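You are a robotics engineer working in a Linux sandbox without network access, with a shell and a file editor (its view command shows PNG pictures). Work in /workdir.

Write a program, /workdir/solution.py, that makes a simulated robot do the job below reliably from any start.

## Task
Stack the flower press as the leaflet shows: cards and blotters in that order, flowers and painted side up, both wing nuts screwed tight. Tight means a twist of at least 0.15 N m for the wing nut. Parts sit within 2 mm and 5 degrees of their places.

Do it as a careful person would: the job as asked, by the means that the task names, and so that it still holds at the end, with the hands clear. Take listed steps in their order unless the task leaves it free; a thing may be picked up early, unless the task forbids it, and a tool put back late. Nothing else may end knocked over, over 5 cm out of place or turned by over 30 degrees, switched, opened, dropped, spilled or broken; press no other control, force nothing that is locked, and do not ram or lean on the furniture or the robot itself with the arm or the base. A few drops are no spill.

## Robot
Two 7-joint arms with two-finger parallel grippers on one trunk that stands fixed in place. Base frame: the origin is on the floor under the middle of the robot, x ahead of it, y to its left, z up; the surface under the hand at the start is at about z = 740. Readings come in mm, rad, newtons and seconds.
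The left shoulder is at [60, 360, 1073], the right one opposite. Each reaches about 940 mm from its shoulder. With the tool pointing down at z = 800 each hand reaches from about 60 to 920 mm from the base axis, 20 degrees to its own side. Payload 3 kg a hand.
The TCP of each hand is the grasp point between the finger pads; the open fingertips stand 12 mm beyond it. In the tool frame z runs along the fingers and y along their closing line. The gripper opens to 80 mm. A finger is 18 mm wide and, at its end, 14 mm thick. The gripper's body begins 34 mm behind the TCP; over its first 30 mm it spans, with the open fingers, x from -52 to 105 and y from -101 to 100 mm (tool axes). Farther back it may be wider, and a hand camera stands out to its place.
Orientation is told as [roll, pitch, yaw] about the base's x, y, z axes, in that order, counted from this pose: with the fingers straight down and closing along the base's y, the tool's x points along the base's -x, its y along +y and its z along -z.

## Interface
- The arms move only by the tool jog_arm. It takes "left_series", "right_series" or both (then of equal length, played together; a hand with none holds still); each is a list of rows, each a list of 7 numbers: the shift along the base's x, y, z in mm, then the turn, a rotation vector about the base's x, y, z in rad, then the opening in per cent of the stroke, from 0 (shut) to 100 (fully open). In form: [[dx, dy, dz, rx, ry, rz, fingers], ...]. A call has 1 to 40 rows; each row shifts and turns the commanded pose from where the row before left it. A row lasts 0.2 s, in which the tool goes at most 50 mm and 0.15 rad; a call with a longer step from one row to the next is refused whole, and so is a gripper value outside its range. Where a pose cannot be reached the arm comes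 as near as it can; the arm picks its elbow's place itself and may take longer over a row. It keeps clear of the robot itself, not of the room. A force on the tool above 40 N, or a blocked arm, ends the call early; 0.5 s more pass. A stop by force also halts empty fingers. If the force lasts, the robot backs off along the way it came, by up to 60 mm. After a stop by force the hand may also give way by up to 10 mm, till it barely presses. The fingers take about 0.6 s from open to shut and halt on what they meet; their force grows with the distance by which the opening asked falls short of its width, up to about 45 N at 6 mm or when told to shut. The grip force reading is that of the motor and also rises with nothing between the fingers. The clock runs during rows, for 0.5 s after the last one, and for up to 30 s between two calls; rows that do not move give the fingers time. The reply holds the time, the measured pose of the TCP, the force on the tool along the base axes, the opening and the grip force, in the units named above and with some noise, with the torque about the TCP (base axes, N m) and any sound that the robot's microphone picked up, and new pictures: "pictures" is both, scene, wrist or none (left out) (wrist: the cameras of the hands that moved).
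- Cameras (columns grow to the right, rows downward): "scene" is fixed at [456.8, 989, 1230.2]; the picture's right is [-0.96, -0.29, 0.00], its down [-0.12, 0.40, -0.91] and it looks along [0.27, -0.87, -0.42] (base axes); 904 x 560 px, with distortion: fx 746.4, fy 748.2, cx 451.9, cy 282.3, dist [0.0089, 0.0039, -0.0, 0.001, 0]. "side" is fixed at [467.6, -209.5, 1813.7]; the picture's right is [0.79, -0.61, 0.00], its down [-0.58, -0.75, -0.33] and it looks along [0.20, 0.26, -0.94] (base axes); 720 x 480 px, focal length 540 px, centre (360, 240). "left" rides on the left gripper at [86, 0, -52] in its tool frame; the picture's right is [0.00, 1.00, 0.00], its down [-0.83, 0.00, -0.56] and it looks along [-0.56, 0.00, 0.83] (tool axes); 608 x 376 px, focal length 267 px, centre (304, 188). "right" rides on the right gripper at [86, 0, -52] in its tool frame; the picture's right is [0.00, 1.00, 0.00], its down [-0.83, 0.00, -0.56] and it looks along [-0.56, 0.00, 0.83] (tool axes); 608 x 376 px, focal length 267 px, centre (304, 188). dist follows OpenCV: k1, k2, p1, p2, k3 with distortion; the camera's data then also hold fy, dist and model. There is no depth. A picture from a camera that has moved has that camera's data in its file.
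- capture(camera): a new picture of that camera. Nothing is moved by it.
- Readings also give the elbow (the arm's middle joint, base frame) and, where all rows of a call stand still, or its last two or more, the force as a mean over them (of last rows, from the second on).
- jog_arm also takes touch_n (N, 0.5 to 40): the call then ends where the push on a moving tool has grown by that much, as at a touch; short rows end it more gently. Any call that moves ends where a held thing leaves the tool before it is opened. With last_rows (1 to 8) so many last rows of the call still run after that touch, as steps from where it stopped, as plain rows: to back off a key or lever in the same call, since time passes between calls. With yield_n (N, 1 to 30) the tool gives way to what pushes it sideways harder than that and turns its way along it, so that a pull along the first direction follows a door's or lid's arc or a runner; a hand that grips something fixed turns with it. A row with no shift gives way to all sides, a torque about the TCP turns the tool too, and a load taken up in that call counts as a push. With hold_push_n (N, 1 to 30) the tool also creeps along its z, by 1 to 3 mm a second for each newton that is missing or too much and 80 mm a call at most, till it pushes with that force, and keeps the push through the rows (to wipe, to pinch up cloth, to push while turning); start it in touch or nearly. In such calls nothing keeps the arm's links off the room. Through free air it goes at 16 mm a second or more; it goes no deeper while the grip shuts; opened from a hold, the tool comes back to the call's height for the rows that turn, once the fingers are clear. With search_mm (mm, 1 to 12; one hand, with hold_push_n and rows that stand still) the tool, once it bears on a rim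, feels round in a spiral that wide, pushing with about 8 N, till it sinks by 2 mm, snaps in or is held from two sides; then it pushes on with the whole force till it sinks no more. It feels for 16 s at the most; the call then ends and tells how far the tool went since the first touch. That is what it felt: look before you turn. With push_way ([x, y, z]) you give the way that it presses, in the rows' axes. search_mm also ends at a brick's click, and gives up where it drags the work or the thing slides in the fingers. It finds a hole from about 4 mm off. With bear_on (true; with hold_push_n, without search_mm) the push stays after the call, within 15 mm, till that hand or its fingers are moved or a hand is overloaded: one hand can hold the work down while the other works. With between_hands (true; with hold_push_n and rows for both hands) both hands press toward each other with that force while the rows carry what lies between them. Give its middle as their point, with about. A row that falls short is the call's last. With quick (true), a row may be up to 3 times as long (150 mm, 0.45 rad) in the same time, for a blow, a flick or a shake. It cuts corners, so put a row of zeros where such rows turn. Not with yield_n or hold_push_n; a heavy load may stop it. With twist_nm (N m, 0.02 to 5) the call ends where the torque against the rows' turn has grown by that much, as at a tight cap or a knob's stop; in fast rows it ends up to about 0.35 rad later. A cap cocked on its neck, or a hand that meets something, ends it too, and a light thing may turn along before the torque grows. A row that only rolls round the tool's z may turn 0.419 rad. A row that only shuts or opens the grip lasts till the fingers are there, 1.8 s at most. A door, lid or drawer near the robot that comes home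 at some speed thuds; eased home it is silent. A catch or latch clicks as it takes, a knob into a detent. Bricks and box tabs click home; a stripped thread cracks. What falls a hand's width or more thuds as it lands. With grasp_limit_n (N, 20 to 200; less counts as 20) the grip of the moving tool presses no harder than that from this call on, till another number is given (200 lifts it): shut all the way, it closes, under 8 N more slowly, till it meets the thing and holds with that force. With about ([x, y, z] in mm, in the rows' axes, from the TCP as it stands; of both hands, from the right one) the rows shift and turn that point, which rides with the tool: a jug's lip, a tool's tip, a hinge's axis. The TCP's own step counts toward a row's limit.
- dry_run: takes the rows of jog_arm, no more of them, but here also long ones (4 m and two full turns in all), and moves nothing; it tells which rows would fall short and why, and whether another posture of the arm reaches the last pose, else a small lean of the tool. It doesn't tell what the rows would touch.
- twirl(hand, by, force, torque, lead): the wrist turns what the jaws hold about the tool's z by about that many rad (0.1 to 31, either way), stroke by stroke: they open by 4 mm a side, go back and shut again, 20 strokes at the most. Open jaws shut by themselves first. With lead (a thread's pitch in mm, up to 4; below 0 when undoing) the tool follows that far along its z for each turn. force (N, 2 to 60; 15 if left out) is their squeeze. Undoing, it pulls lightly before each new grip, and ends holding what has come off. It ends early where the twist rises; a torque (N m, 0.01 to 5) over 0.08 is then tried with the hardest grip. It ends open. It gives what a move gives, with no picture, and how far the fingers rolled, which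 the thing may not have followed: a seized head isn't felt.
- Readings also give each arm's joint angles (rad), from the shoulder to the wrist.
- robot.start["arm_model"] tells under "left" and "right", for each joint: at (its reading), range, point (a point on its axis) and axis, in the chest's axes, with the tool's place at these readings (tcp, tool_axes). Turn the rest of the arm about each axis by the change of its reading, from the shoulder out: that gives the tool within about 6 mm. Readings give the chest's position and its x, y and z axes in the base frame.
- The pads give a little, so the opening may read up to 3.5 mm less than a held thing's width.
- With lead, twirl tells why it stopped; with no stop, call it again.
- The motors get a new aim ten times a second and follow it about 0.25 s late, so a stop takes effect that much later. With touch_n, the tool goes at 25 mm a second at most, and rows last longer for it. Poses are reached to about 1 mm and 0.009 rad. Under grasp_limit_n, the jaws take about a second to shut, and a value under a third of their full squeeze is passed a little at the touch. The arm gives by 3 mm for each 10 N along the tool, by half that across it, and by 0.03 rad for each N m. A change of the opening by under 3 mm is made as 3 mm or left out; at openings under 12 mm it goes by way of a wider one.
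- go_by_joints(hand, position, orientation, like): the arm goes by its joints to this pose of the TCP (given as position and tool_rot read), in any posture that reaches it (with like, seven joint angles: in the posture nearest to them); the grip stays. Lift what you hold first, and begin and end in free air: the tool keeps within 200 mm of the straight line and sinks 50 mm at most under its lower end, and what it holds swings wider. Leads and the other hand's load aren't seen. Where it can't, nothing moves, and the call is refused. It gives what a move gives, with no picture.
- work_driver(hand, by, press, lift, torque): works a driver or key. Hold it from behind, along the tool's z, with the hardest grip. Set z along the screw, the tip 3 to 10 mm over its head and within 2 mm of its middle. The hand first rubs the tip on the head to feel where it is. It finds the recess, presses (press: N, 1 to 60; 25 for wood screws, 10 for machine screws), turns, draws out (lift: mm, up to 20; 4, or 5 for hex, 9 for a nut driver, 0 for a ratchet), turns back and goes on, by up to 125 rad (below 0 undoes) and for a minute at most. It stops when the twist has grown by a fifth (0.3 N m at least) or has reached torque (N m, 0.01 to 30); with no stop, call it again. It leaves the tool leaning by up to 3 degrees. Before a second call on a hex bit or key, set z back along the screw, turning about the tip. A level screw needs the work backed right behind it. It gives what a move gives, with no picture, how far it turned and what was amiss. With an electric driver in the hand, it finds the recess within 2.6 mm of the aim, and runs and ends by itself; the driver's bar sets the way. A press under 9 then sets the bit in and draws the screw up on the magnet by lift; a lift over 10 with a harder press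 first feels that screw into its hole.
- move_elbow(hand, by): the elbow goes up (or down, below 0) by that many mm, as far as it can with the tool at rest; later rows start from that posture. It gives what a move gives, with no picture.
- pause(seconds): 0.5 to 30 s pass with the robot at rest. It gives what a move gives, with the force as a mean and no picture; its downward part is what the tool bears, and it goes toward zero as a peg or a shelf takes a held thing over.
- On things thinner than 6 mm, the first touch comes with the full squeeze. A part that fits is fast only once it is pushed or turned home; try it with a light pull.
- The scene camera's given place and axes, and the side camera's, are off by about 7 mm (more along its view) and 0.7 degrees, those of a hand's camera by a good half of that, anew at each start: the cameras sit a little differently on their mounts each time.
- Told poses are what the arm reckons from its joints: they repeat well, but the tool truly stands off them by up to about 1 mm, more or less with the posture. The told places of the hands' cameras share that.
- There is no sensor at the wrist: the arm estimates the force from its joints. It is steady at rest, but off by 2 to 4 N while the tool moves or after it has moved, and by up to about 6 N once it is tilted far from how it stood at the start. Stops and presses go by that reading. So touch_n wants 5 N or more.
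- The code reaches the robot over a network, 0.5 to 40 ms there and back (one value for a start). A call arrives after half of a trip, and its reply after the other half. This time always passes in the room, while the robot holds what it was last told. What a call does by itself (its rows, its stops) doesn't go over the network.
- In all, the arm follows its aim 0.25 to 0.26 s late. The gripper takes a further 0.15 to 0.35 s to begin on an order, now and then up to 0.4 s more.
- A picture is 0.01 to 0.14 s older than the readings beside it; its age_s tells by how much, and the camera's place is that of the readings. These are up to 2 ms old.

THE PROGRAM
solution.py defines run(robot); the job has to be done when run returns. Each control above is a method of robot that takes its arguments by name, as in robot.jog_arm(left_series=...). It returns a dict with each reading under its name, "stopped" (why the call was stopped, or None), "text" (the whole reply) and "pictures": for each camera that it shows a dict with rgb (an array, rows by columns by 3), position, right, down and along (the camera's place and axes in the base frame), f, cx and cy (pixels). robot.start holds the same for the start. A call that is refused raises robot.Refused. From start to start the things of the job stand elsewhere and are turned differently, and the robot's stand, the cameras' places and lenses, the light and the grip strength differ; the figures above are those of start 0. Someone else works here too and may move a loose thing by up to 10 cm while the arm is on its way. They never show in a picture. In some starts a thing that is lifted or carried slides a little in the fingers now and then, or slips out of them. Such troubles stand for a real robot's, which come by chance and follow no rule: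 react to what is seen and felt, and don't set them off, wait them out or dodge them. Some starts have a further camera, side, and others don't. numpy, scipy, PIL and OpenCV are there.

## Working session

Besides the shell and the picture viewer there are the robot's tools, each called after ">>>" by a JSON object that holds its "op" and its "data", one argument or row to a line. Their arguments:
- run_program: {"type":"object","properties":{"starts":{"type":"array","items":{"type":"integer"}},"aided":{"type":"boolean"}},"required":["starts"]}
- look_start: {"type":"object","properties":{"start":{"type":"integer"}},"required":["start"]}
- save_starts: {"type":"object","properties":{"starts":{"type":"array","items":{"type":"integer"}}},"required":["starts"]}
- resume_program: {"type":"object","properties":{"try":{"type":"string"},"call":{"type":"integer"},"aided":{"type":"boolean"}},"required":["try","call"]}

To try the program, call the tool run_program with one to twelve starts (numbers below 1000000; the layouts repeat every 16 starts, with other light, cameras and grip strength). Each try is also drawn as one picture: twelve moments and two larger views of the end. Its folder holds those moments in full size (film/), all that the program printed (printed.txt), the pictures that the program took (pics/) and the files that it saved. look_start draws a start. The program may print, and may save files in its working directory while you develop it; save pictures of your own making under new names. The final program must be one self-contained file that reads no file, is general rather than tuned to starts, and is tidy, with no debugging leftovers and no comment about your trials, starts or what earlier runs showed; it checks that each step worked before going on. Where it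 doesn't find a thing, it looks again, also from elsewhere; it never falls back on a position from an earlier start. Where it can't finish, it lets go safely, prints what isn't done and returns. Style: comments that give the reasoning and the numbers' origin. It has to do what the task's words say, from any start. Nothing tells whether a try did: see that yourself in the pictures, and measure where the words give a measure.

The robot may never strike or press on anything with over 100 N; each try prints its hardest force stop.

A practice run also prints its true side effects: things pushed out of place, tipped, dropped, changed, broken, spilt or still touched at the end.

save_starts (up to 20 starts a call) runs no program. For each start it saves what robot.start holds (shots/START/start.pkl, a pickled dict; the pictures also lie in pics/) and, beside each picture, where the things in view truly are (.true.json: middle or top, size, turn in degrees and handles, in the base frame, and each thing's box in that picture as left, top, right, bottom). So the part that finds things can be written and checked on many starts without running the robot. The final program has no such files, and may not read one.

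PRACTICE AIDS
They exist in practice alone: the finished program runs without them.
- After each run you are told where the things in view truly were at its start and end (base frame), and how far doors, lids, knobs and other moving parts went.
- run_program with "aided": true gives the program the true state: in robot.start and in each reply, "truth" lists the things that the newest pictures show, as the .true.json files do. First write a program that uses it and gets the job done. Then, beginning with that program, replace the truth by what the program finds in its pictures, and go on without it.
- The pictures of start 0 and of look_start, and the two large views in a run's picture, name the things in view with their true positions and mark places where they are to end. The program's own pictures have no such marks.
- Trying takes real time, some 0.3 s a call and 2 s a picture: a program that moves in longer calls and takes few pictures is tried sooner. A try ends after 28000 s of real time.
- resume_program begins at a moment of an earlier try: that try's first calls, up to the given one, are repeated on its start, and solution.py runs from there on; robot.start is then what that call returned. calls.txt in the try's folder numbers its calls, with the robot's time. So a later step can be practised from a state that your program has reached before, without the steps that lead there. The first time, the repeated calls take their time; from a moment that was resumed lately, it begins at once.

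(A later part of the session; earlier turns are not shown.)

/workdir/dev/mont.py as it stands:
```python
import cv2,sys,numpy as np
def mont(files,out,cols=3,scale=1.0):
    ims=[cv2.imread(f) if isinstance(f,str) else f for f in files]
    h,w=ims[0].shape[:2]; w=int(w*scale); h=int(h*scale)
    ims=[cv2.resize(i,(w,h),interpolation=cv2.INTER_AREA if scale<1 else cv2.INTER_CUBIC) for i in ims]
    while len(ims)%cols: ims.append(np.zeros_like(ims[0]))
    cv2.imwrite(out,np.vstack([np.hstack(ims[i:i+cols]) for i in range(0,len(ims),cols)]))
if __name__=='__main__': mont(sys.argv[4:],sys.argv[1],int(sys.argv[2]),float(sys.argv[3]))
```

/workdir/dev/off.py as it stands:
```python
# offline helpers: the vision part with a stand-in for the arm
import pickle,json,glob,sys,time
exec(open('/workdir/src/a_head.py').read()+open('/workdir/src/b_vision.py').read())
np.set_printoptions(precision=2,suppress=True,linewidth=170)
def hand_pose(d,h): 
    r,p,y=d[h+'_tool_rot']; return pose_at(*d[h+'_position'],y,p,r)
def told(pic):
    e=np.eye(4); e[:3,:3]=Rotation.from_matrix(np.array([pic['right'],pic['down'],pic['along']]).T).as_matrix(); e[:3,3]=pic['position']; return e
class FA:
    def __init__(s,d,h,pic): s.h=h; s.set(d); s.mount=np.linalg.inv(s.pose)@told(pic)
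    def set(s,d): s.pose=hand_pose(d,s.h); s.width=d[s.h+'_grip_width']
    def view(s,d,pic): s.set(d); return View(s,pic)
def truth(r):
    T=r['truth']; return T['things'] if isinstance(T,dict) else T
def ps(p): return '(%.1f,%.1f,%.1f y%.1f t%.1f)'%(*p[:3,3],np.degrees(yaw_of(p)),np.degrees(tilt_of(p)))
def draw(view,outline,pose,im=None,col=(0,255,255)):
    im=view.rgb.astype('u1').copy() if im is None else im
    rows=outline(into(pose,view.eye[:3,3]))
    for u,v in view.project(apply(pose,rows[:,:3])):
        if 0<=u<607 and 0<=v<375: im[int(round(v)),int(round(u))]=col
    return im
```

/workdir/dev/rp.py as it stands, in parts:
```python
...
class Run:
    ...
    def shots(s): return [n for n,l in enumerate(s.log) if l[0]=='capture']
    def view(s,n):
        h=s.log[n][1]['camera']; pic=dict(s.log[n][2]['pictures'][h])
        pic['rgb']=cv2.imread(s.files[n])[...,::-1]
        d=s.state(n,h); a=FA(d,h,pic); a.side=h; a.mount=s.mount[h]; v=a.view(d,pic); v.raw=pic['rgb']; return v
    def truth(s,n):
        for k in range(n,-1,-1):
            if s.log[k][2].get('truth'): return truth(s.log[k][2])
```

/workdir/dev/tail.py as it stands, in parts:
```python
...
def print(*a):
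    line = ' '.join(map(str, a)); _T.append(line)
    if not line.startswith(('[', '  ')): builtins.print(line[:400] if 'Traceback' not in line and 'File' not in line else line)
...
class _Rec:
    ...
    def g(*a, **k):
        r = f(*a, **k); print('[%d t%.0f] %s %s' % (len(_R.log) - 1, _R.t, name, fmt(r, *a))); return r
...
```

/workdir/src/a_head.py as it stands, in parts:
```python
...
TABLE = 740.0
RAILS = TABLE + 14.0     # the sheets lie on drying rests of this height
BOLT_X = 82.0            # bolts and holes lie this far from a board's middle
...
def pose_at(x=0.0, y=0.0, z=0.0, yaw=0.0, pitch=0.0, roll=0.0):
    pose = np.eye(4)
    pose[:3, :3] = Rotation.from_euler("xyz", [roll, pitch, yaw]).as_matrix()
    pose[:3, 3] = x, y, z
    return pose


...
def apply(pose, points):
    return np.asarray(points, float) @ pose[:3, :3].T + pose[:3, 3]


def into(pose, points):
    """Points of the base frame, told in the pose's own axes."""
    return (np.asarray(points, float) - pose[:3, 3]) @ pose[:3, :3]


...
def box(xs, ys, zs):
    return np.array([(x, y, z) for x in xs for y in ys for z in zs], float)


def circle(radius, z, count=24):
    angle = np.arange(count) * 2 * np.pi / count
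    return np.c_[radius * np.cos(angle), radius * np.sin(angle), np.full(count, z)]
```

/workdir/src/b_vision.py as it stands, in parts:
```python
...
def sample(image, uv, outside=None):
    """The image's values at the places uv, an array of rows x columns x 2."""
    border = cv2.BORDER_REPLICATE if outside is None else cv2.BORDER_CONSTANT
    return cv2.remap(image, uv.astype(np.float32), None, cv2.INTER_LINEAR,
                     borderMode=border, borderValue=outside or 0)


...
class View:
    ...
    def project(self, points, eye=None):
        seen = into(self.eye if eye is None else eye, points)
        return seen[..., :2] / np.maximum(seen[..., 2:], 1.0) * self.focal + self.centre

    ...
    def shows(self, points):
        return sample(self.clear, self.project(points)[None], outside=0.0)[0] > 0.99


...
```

View /workdir/pics/m1.png

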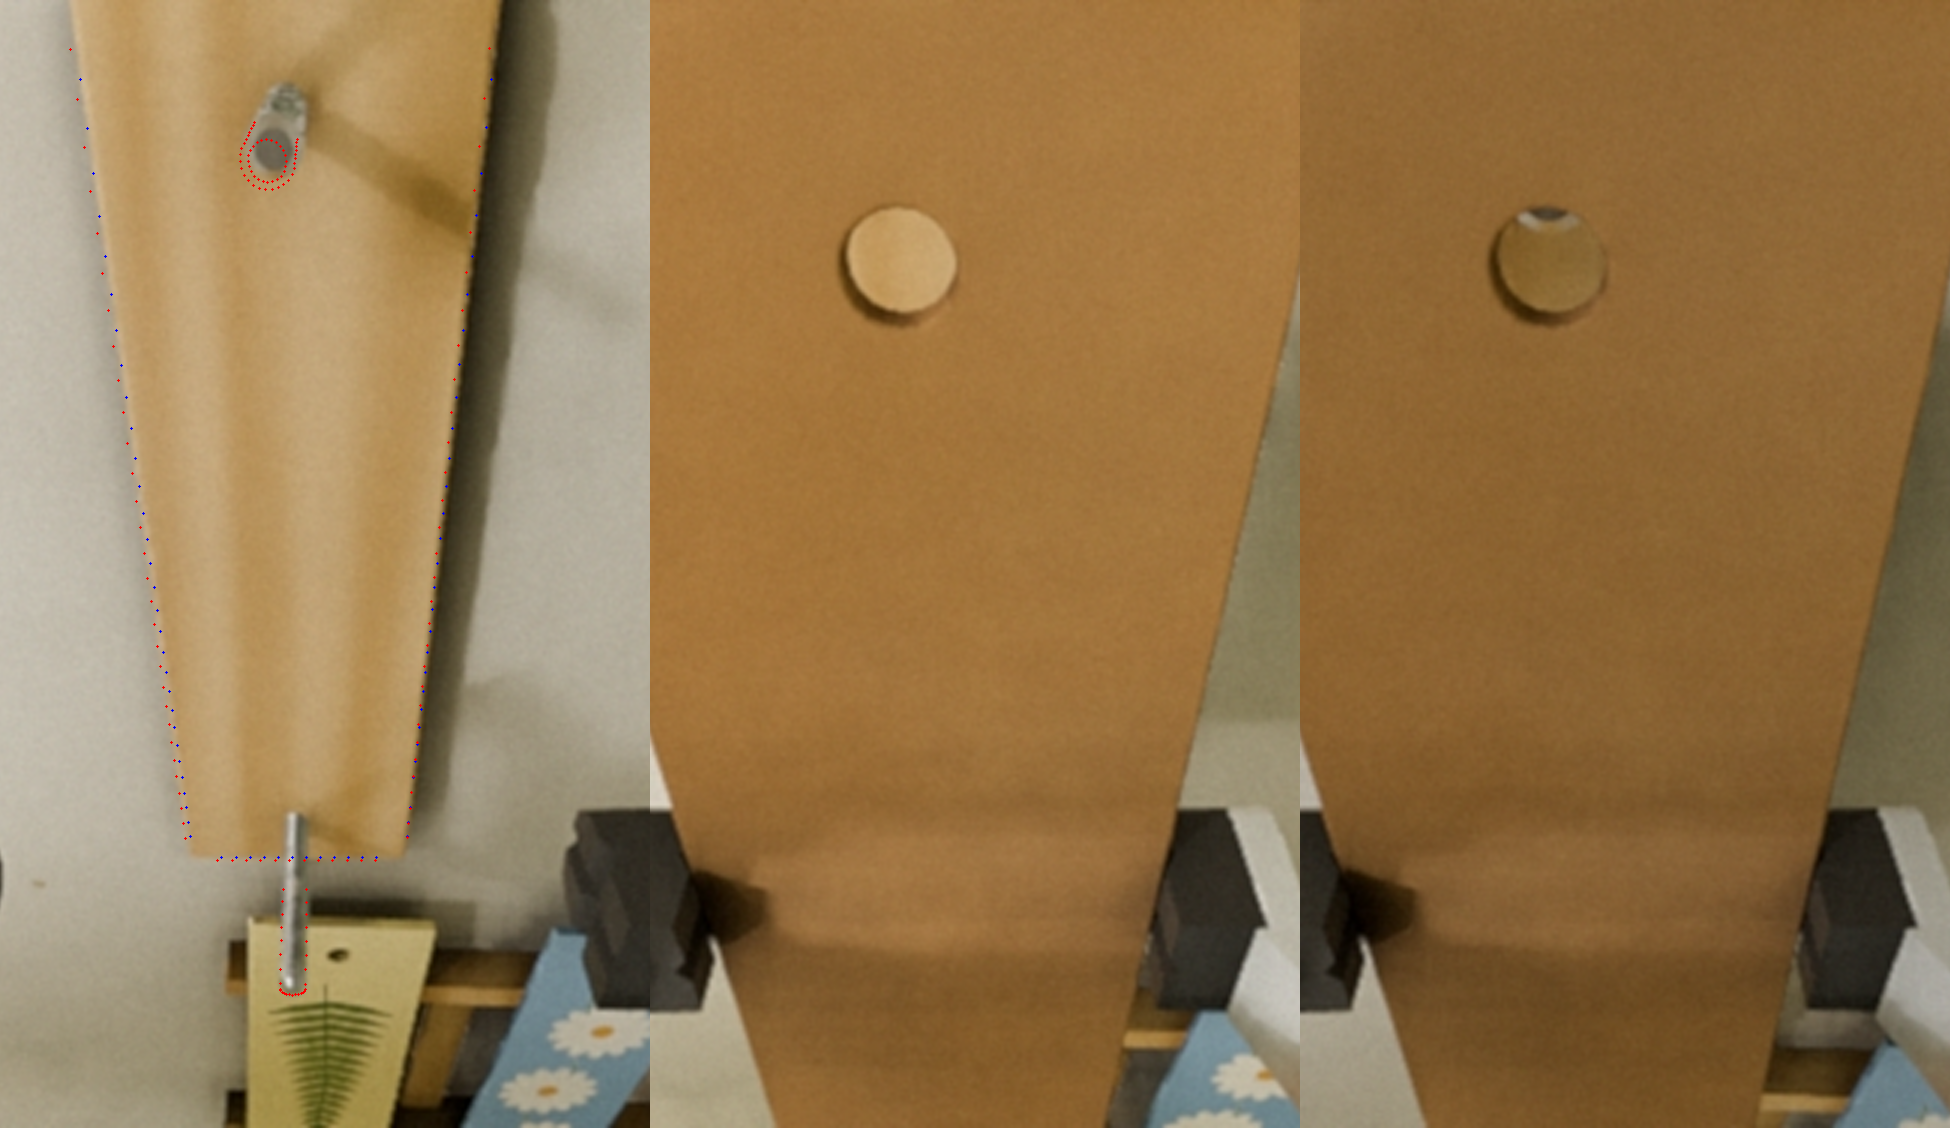

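```bash
cd /workdir && sed -n 9,45p runs/015_start7/trace.txt | cut -c1-130; echo; grep -n -B6 -A14 "lie flat" runs/015_start4/trace.txt | cut -c1-130;  tail -6 runs/015_start4/trace.txt| cut -c1-130; echo; grep -n -A12 "slipped" runs/015_start12/trace.txt | cut -c1-130
```

```text
[46 t84] measure_board base (578.8,193.6,751.4 y6.4 t0.1) q0.99
[46 t84] locate_bolts left (577.9,193.5,797.0 y6.4 t0.0) off [[-83.0, -0.0], [81.0, -0.0]]
[48 t86] choose_site False
[50 t88] measure_board base (578.7,193.5,751.5 y6.3 t0.1) q1.00
[50 t88] locate_bolts left (577.9,193.5,797.0 y6.2 t0.0) off [[-82.9, 0.1], [81.1, 0.0]]
[52 t92] measure_board card (504.4,424.6,757.6 y-90.1 t0.2) q0.95
[58 t102] measure_held (15.5,0.1,-2.8 y0.1 t1.6) was (15.5,0.0,-3.3 y0.1 t0.3)
[69 t114] measure_board card (565.2,191.5,763.9 y6.2 t0.4) q0.67
Trying again to lay the card: the card doesn't lie flat on the stack.
[72 t119] measure_board card (565.3,191.6,764.1 y6.2 t0.4) q0.62
[76 t124] measure_board card (571.5,195.3,782.5 y10.0 t32.4) q0.74
[78 t126] measure_board card (571.9,194.8,782.4 y10.3 t32.4) q0.71
[80 t131] measure_board card (590.2,426.6,758.3 y-89.2 t0.5) q0.85
[82 t134] measure_board card (590.2,426.6,758.1 y-89.2 t0.2) q0.92
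[84 t135] measure_board card (590.1,426.5,758.1 y-89.2 t0.0) q0.93
[86 t138] measure_board base (578.8,193.2,751.8 y6.3 t0.8) q0.98
[86 t138] locate_bolts left (577.8,193.2,797.0 y6.3 t0.0) off [[-82.3, 0.1], [81.6, 0.0]]
[88 t142] measure_board card (590.1,426.5,758.1 y-89.2 t0.1) q0.95
[94 t152] measure_held (15.0,-0.0,-3.2 y0.0 t0.2) was (15.0,0.0,-2.8 y0.0 t0.1)
[105 t165] measure_board card (577.5,192.4,760.9 y6.5 t0.3) q0.87
Trying again to lay the card: the card doesn't lie flat on the stack.
[108 t167] measure_board card (577.2,192.4,760.8 y6.4 t0.2) q0.80
Trying again to lay the card: it slipped out of the fingers.
[117 t183] measure_board card (576.1,191.8,760.6 y6.4 t0.1) q0.80
Trying again to lay the card: the fingers missed the card.
[124 t193] measure_board card (577.2,190.4,760.6 y6.4 t0.3) q0.82
Trying again to lay the card: the fingers missed the card.
[132 t204] measure_board card (576.6,190.2,763.1 y6.8 t1.4) q0.87
[143 t223] measure_board base (579.4,191.0,751.4 y6.8 t0.3) q0.99
[143 t223] locate_bolts left (578.2,190.9,797.0 y6.8 t0.0) off [[-83.4, -0.1], [80.6, -0.1]]
[145 t226] measure_board card (590.4,425.6,762.3 y-89.3 t0.1) q0.98
[152 t237] measure_held (15.6,0.1,-3.9 y-0.0 t0.9) was (15.5,-0.0,-3.5 y-0.1 t0.2)
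[163 t250] measure_board card (577.7,190.9,762.8 y7.0 t1.7) q0.82
Trying again to lay the card: the card doesn't lie flat on the stack.
[166 t254] measure_board card (578.0,190.2,760.9 y7.0 t0.5) q0.79
Trying again to lay the card: the fingers missed the card.
Stopped: could not lay the card.  Not done: card, pansy blotter, card, fern blotter, card, daisy blotter, card, top board, wing nu

12-[50 t91] choose_site False
13-[52 t94] measure_board base (643.2,120.5,751.7 y-68.0 t0.2) q0.96
14-[52 t94] locate_bolts left (643.0,121.1,797.0 y-68.0 t0.0) off [[-82.8, -0.1], [81.2, -0.1]]
15-[54 t97] measure_board card (633.2,430.8,758.0 y-102.2 t0.3) q0.94
16-[60 t107] measure_held (18.0,-0.1,-3.4 y-0.2 t0.5) was (17.7,-0.1,-3.7 y-0.2 t0.1)
17-[71 t119] measure_board card (642.8,120.6,758.2 y-68.1 t1.0) q0.83
18:Trying again to lay the card: the card doesn't lie flat on the stack.
19-[74 t123] measure_board card (642.7,120.6,758.0 y-68.1 t1.2) q0.81
20-Trying again to lay the card: the fingers missed the card.
21-[81 t133] measure_board card (642.5,120.3,757.7 y-68.0 t0.8) q0.86
22-[84 t140] measure_board card (642.4,120.2,756.7 y111.5 t0.6) q0.85
23-[84 t140] locate_bolts right (642.5,120.4,797.0 y111.8 t0.0) off [[-82.2, -0.6], [81.8, 0.2]]
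24-[86 t144] measure_board pansy blotter (811.2,-190.7,757.3 y80.6 t0.0) q1.00
25-[93 t156] measure_held (12.1,0.4,-4.2 y-0.0 t0.2) was (12.1,-0.0,-3.9 y-0.1 t0.4)
26-[104 t168] measure_board pansy blotter (642.4,120.0,759.1 y111.8 t0.0) q0.92
27-[107 t175] measure_board pansy blotter (643.0,120.8,759.1 y-67.8 t0.1) q0.92
28-[107 t175] locate_bolts left (642.9,120.9,797.0 y-67.8 t0.0) off [[-82.1, 0.1], [81.9, -0.1]]
29-[109 t179] measure_board card (717.3,414.3,758.2 y-101.3 t0.1) q0.90
30-[115 t189] measure_held (18.0,-0.0,-3.9 y0.3 t0.2) was (18.1,0.0,-3.7 y0.0 t0.4)
31-[126 t201] measure_board card (643.4,120.6,763.1 y-67.8 t0.2) q0.83
32-[129 t209] measure_board card (643.1,119.8,762.9 y111.9 t0.0) q0.91
[229 t356] measure_board card (642.5,121.4,776.2 y-67.6 t0.3) q0.92
[232 t363] measure_board card (642.0,120.6,776.0 y111.9 t0.2) q0.84
[232 t363] locate_bolts right (642.3,120.4,797.0 y111.9 t0.0) off [[-82.2, -0.3], [81.8, -0.1]]
[234 t367] measure_board top board (895.6,-207.1,764.6 y79.1 t0.1) q1.00
Stopped: the top board is out of reach.  Not done: top board, wing nut, wing nut.
END t=371 calls=236

30:Trying again to lay the fern blotter: it slipped out of the fingers.
31-[125 t211] measure_board fern blotter (507.2,1.8,756.6 y89.7 t0.4) q0.95
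32-[127 t214] measure_board fern blotter (507.0,1.2,756.7 y89.7 t0.1) q1.00
33-[129 t218] measure_board card (606.2,164.2,762.5 y1.5 t0.3) q0.83
34-[129 t218] locate_bolts right (606.8,164.3,797.0 y1.5 t0.0) off [[-81.5, 0.1], [82.4, 0.1]]
35-[131 t223] measure_board fern blotter (507.3,1.2,756.8 y89.7 t0.2) q1.00
36-[137 t234] measure_held (8.5,0.5,-3.8 y-0.1 t0.1) was (8.5,0.0,-3.7 y-0.0 t0.2)
37-[148 t246] measure_board fern blotter (606.5,164.6,765.4 y1.8 t0.1) q0.98
38-[151 t253] measure_board fern blotter (606.1,165.5,765.7 y2.0 t0.2) q0.99
39-[151 t253] locate_bolts left (606.1,165.2,797.0 y1.9 t0.0) off [[-81.9, -0.2], [82.1, -0.4]]
40-[153 t257] measure_board card (694.0,601.6,757.5 y-82.0 t0.2) q0.96
41-[160 t270] measure_held (13.9,0.2,-2.5 y-0.2 t0.5) was (13.8,-0.0,-2.7 y-0.0 t0.4)
42-[171 t282] measure_board card (606.0,165.5,769.0 y1.6 t0.3) q0.98
--
64:Trying again to screw a wing nut on: it slipped out of the fingers.
65-[272 t426] measure_board top board (606.7,165.6,786.6 y2.0 t0.8) q0.86
66-[272 t426] locate_bolts left (605.9,165.1,797.0 y2.1 t0.0) off [[-82.8, -0.5], [81.2, -0.2]]
67-[274 t430] measure_nut (687.9,168.1,792.4 y137.1 t0.0) q0.00
68-  on bolt [ 0.   0.  -4.6] 0.00 turned 0.0
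69-[276 t434] measure_nut (693.4,257.4,740.0 y46.1 t0.0) q0.74
70-[276 t434] measure_nut (894.8,97.1,740.0 y140.5 t0.0) q0.70
71-[291 t453] fetch_nut (708.4,287.4,740.0 y48.8 t0.0)
72-[293 t455] measure_nut (708.8,287.0,740.0 y48.1 t0.0) q0.75
73-[293 t455] measure_nut (895.5,97.5,740.0 y148.4 t0.0) q0.71
74-Trying again to screw a wing nut on: the nut is not where it was.
75-[300 t468] measure_board top board (606.4,165.5,786.4 y1.9 t0.3) q0.91
76-[300 t468] locate_bolts left (605.6,164.9,797.0 y2.1 t0.0) off [[-82.8, -0.8], [81.2, -0.3]]
```

```bash
cd /workdir/dev; python3 - <<'EOF'
from rp import *
from mont import mont
R=Run('015_start7'); out=[R.view(n).raw[...,::-1] for n in (58,64,69,86,105)]
for n in range(58,70):
    nm,kw,r=R.log[n]
    if nm=='jog_arm': print(n,np.array(kw['left_series'])[:,:3].sum(0).round(1),r['left_position'],r['left_contact_force'],r['left_grip_width'],(r['stopped'] or '')[:60])
for n in (64,69,72,86,105): print(n,[(t['name'],t['centre'],t['yaw'],t['tilt']) for t in R.truth(n) if t['name'] in('press card','press base') and t['centre'][1]<300])
R=Run('015_start12'); print([n for n in R.shots() if 255<n<300]); 
for n in range(262,271):
    nm,kw,r=R.log[n]
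    if nm=='jog_arm': print(n,np.array(kw['left_series'])[:,:3].sum(0).round(1),r['left_position'],r['left_grip_width'],(r['stopped'] or '')[:60],[l for l in r['text'].split('\n') if 'sound' in l or 'hear' in l])
for n in (276,293,297): print(n,[(t['name'],t['centre'],t['yaw'],t['tilt']) for t in R.truth(n) if 'nut' in t['name']])
out+=[R.view(n).raw[...,::-1] for n in R.shots() if n in(276,280,293,297,296)]
mont(out,'../pics/m1.png',3)
EOF
```

```text
59 [  0.4   0.5 -14.1] [562.8, 192.6, 807.7] [0.0, 0.1, 0.3] 53.1 
60 [-0.3 -1.  -0.1] [562.6, 191.4, 807.6] [0.4, 0.8, 0.4] 53.1 
61 [-0.1  0.2  0. ] [562.5, 191.4, 807.6] [0.4, 0.8, 0.4] 53.1 
62 [0.  0.2 0. ] [562.4, 191.5, 807.6] [-0.1, 1.1, 0.1] 53.1 
63 [  0.   0. -12.] [562.2, 192.0, 795.6] [-0.2, 0.0, 0.9] 53.1 
65 [  0.    0.  -30.1] [561.9, 191.7, 766.0] [-1.2, -0.6, 0.8] 53.1 
66 [0. 0. 0.] [561.9, 191.8, 766.0] [-1.1, -0.6, 0.9] 64.4 
67 [ 0.  0. 69.] [561.8, 191.9, 834.5] [0.6, 1.1, -0.1] 64.4 
68 [ 0.9 -0.1  0.5] [562.9, 191.8, 834.5] [-0.5, -0.3, -0.3] 68.3 
64 [('press base', [578.0, 193.0, 768.0], 6.0, 0), ('press card', [578.0, 193.0, 791.0], 6.0, 1)]
69 [('press base', [578.0, 193.0, 768.0], 6.0, 0), ('press card', [577.0, 192.0, 754.0], 6.0, 0)]
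72 [('press base', [578.0, 193.0, 768.0], 6.0, 0), ('press card', [577.0, 192.0, 754.0], 6.0, 0)]
86 [('press base', [578.0, 193.0, 768.0], 6.0, 0), ('press card', [577.0, 192.0, 754.0], 6.0, 0)]
105 [('press base', [578.0, 193.0, 768.0], 6.0, 0), ('press card', [577.0, 192.0, 754.0], 6.0, 0), ('press card', [578.0, 193.0, 758.0], 6.0, 0)]
[257, 260, 267, 272, 274, 276, 279, 293, 296]
262 [-0.2 -0.1 -0.5] [651.6, 346.5, 774.4] 23.8  []
263 [ 0.4 -0.5  0.6] [652.2, 345.7, 775.7] 23.8  []
264 [-0.2  0.3 -0.7] [652.2, 345.5, 774.6] 23.8  []
265 [  0.   0. -18.] [651.8, 346.3, 756.2] 23.8  []
266 [0. 0. 0.] [651.8, 346.3, 756.2] 11.2  []
268 [ 0.   0.  78.8] [651.8, 345.9, 835.7] 11.2  []
269 [  53.8 -119.6   -0.7] [697.0, 245.9, 835.0] 0.0 stopped in row 14 (left hand): the held thing left the tool; []
270 [0. 0. 0.] [697.1, 246.0, 835.2] 14.0  []
276 [('wing nut', [694.0, 257.0, 750.0], 49.0, 0), ('wing nut', [893.0, 97.0, 750.0], -33.0, 0)]
293 [('wing nut', [709.0, 287.0, 750.0], 49.0, 0), ('wing nut', [893.0, 97.0, 750.0], -33.0, 0)]
297 [('wing nut', [709.0, 287.0, 750.0], 49.0, 0), ('wing nut', [893.0, 97.0, 750.0], -33.0, 0)]
```

View /workdir/pics/m1.png

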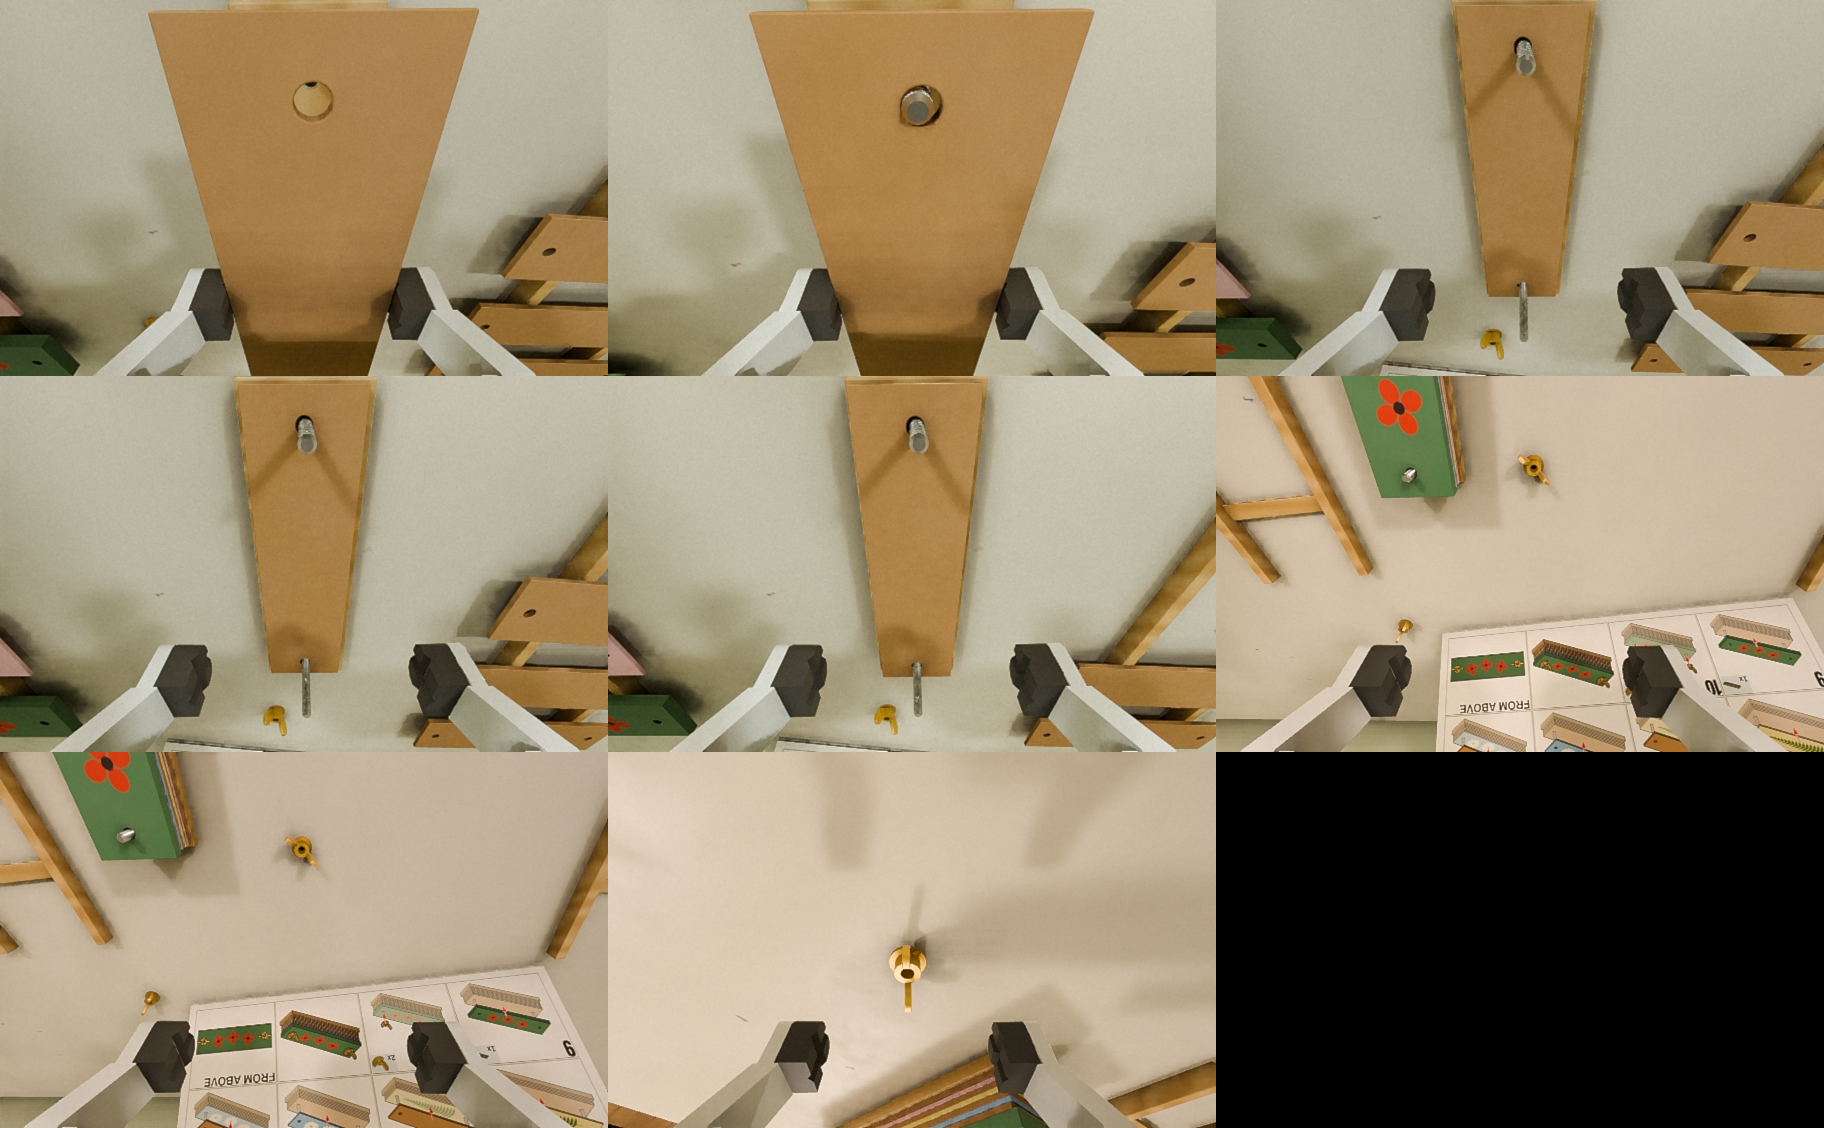

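```bash
cd /workdir/dev; cat > t_col2.py <<'EOF'
from rp import *
from mont import mont
crops=[]
for st in (0,3,4,5,7,12):
    R=Run(f'015_start{st}'); res={}
    for n in R.shots():
        v=R.view(n); T=R.truth(n)
        for t in T:
            if t['name'] in('press base','press card') and v.hand[2,3]>830:
                z=752 if t['name']=='press base' else t['centre'][2]+2
                if any(o is not t and np.hypot(*np.subtract(o['centre'][:2],t['centre'][:2]))<20 and o['name'] not in('press base','drying rest') and o['centre'][2]>z for o in T): continue
                p=pose_at(*t['centre'][:2],z,np.radians(t['yaw'])); pts=apply(p,box(np.linspace(-65,65,14),np.linspace(-18,18,7),(0,)))
                if v.shows(pts).all() and v.opening>55:
                    tone=np.median(sample(v.tone,v.project(pts)[None])[0],axis=0); res.setdefault((v.arm.side,t['name']),[]).append([tone[0]/tone[1],*tone])
            if t['name']=='wing nut' and t['centre'][2]<752:
                c=np.array(t['centre'],float); d=into(v.eye,c)[2]
                if v.shows(apply(pose_at(*c),circle(18,0))).all() and d<260 and len(crops)<200:
                    u=v.project(c); h=int(24*v.focal/d); w=np.dstack(np.meshgrid(np.linspace(-h,h,80),np.linspace(-h,h,80)))+u
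                    tn=sample(v.tone,w); g=lambda a:np.repeat((np.clip(a,0,1)*255)[...,None],3,2).astype('u1')
                    m=np.interp(tn[...,0],(0.08,0.22,0.8,1.1),(0,1,1,0))
                    crops.append((st,tn[30:50,30:50,1].mean(),np.vstack([sample(v.raw,w)[...,::-1],g(m),g(tn[...,1]/1.2)])))
    for k,a in res.items(): a=np.array(a); print(st,k,len(a),'ratio %.2f..%.2f'%(a[:,0].min(),a[:,0].max()),np.median(a[:,1:],0))
crops.sort(key=lambda c:c[1]); print(len(crops)); sel=crops[:20]+crops[20::max(1,(len(crops)-20)//20)][:20]
mont([c[2] for c in sel],'../pics/m1.png',20)
EOF
python3 t_col2.py
```

```text
0 ('left', 'press base') 5 ratio 0.44..0.53 [ 0.15  0.28 -0.17]
0 ('left', 'press card') 24 ratio 0.57..0.65 [ 0.24  0.38 -0.38]
0 ('right', 'press base') 2 ratio 0.45..0.52 [ 0.16  0.34 -0.18]
0 ('right', 'press card') 7 ratio 0.52..0.66 [ 0.27  0.51 -0.44]
3 ('left', 'press base') 9 ratio 0.39..0.49 [ 0.18  0.37 -0.21]
3 ('left', 'press card') 34 ratio 0.53..0.64 [ 0.27  0.44 -0.41]
3 ('right', 'press base') 1 ratio 0.41..0.41 [ 0.2   0.5  -0.32]
3 ('right', 'press card') 10 ratio 0.48..0.61 [ 0.29  0.54 -0.46]
4 ('left', 'press base') 8 ratio 0.43..0.48 [ 0.18  0.38 -0.25]
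4 ('left', 'press card') 30 ratio 0.50..0.69 [ 0.25  0.39 -0.39]
4 ('right', 'press base') 1 ratio 0.45..0.45 [ 0.18  0.41 -0.27]
4 ('right', 'press card') 4 ratio 0.53..0.56 [ 0.27  0.49 -0.42]
5 ('left', 'press base') 11 ratio 0.47..0.54 [ 0.16  0.3  -0.24]
5 ('left', 'press card') 25 ratio 0.58..0.65 [ 0.24  0.38 -0.4 ]
5 ('right', 'press base') 2 ratio 0.50..0.57 [ 0.16  0.3  -0.14]
7 ('left', 'press base') 8 ratio 0.44..0.49 [ 0.17  0.38 -0.2 ]
7 ('left', 'press card') 37 ratio 0.54..0.60 [ 0.26  0.46 -0.38]
12 ('left', 'press base') 7 ratio 0.48..0.51 [ 0.17  0.33 -0.15]
12 ('left', 'press card') 15 ratio 0.55..0.60 [ 0.26  0.44 -0.4 ]
12 ('right', 'press base') 1 ratio 0.51..0.51 [ 0.17  0.33 -0.17]
12 ('right', 'press card') 4 ratio 0.47..0.48 [ 0.31  0.65 -0.58]
200
```

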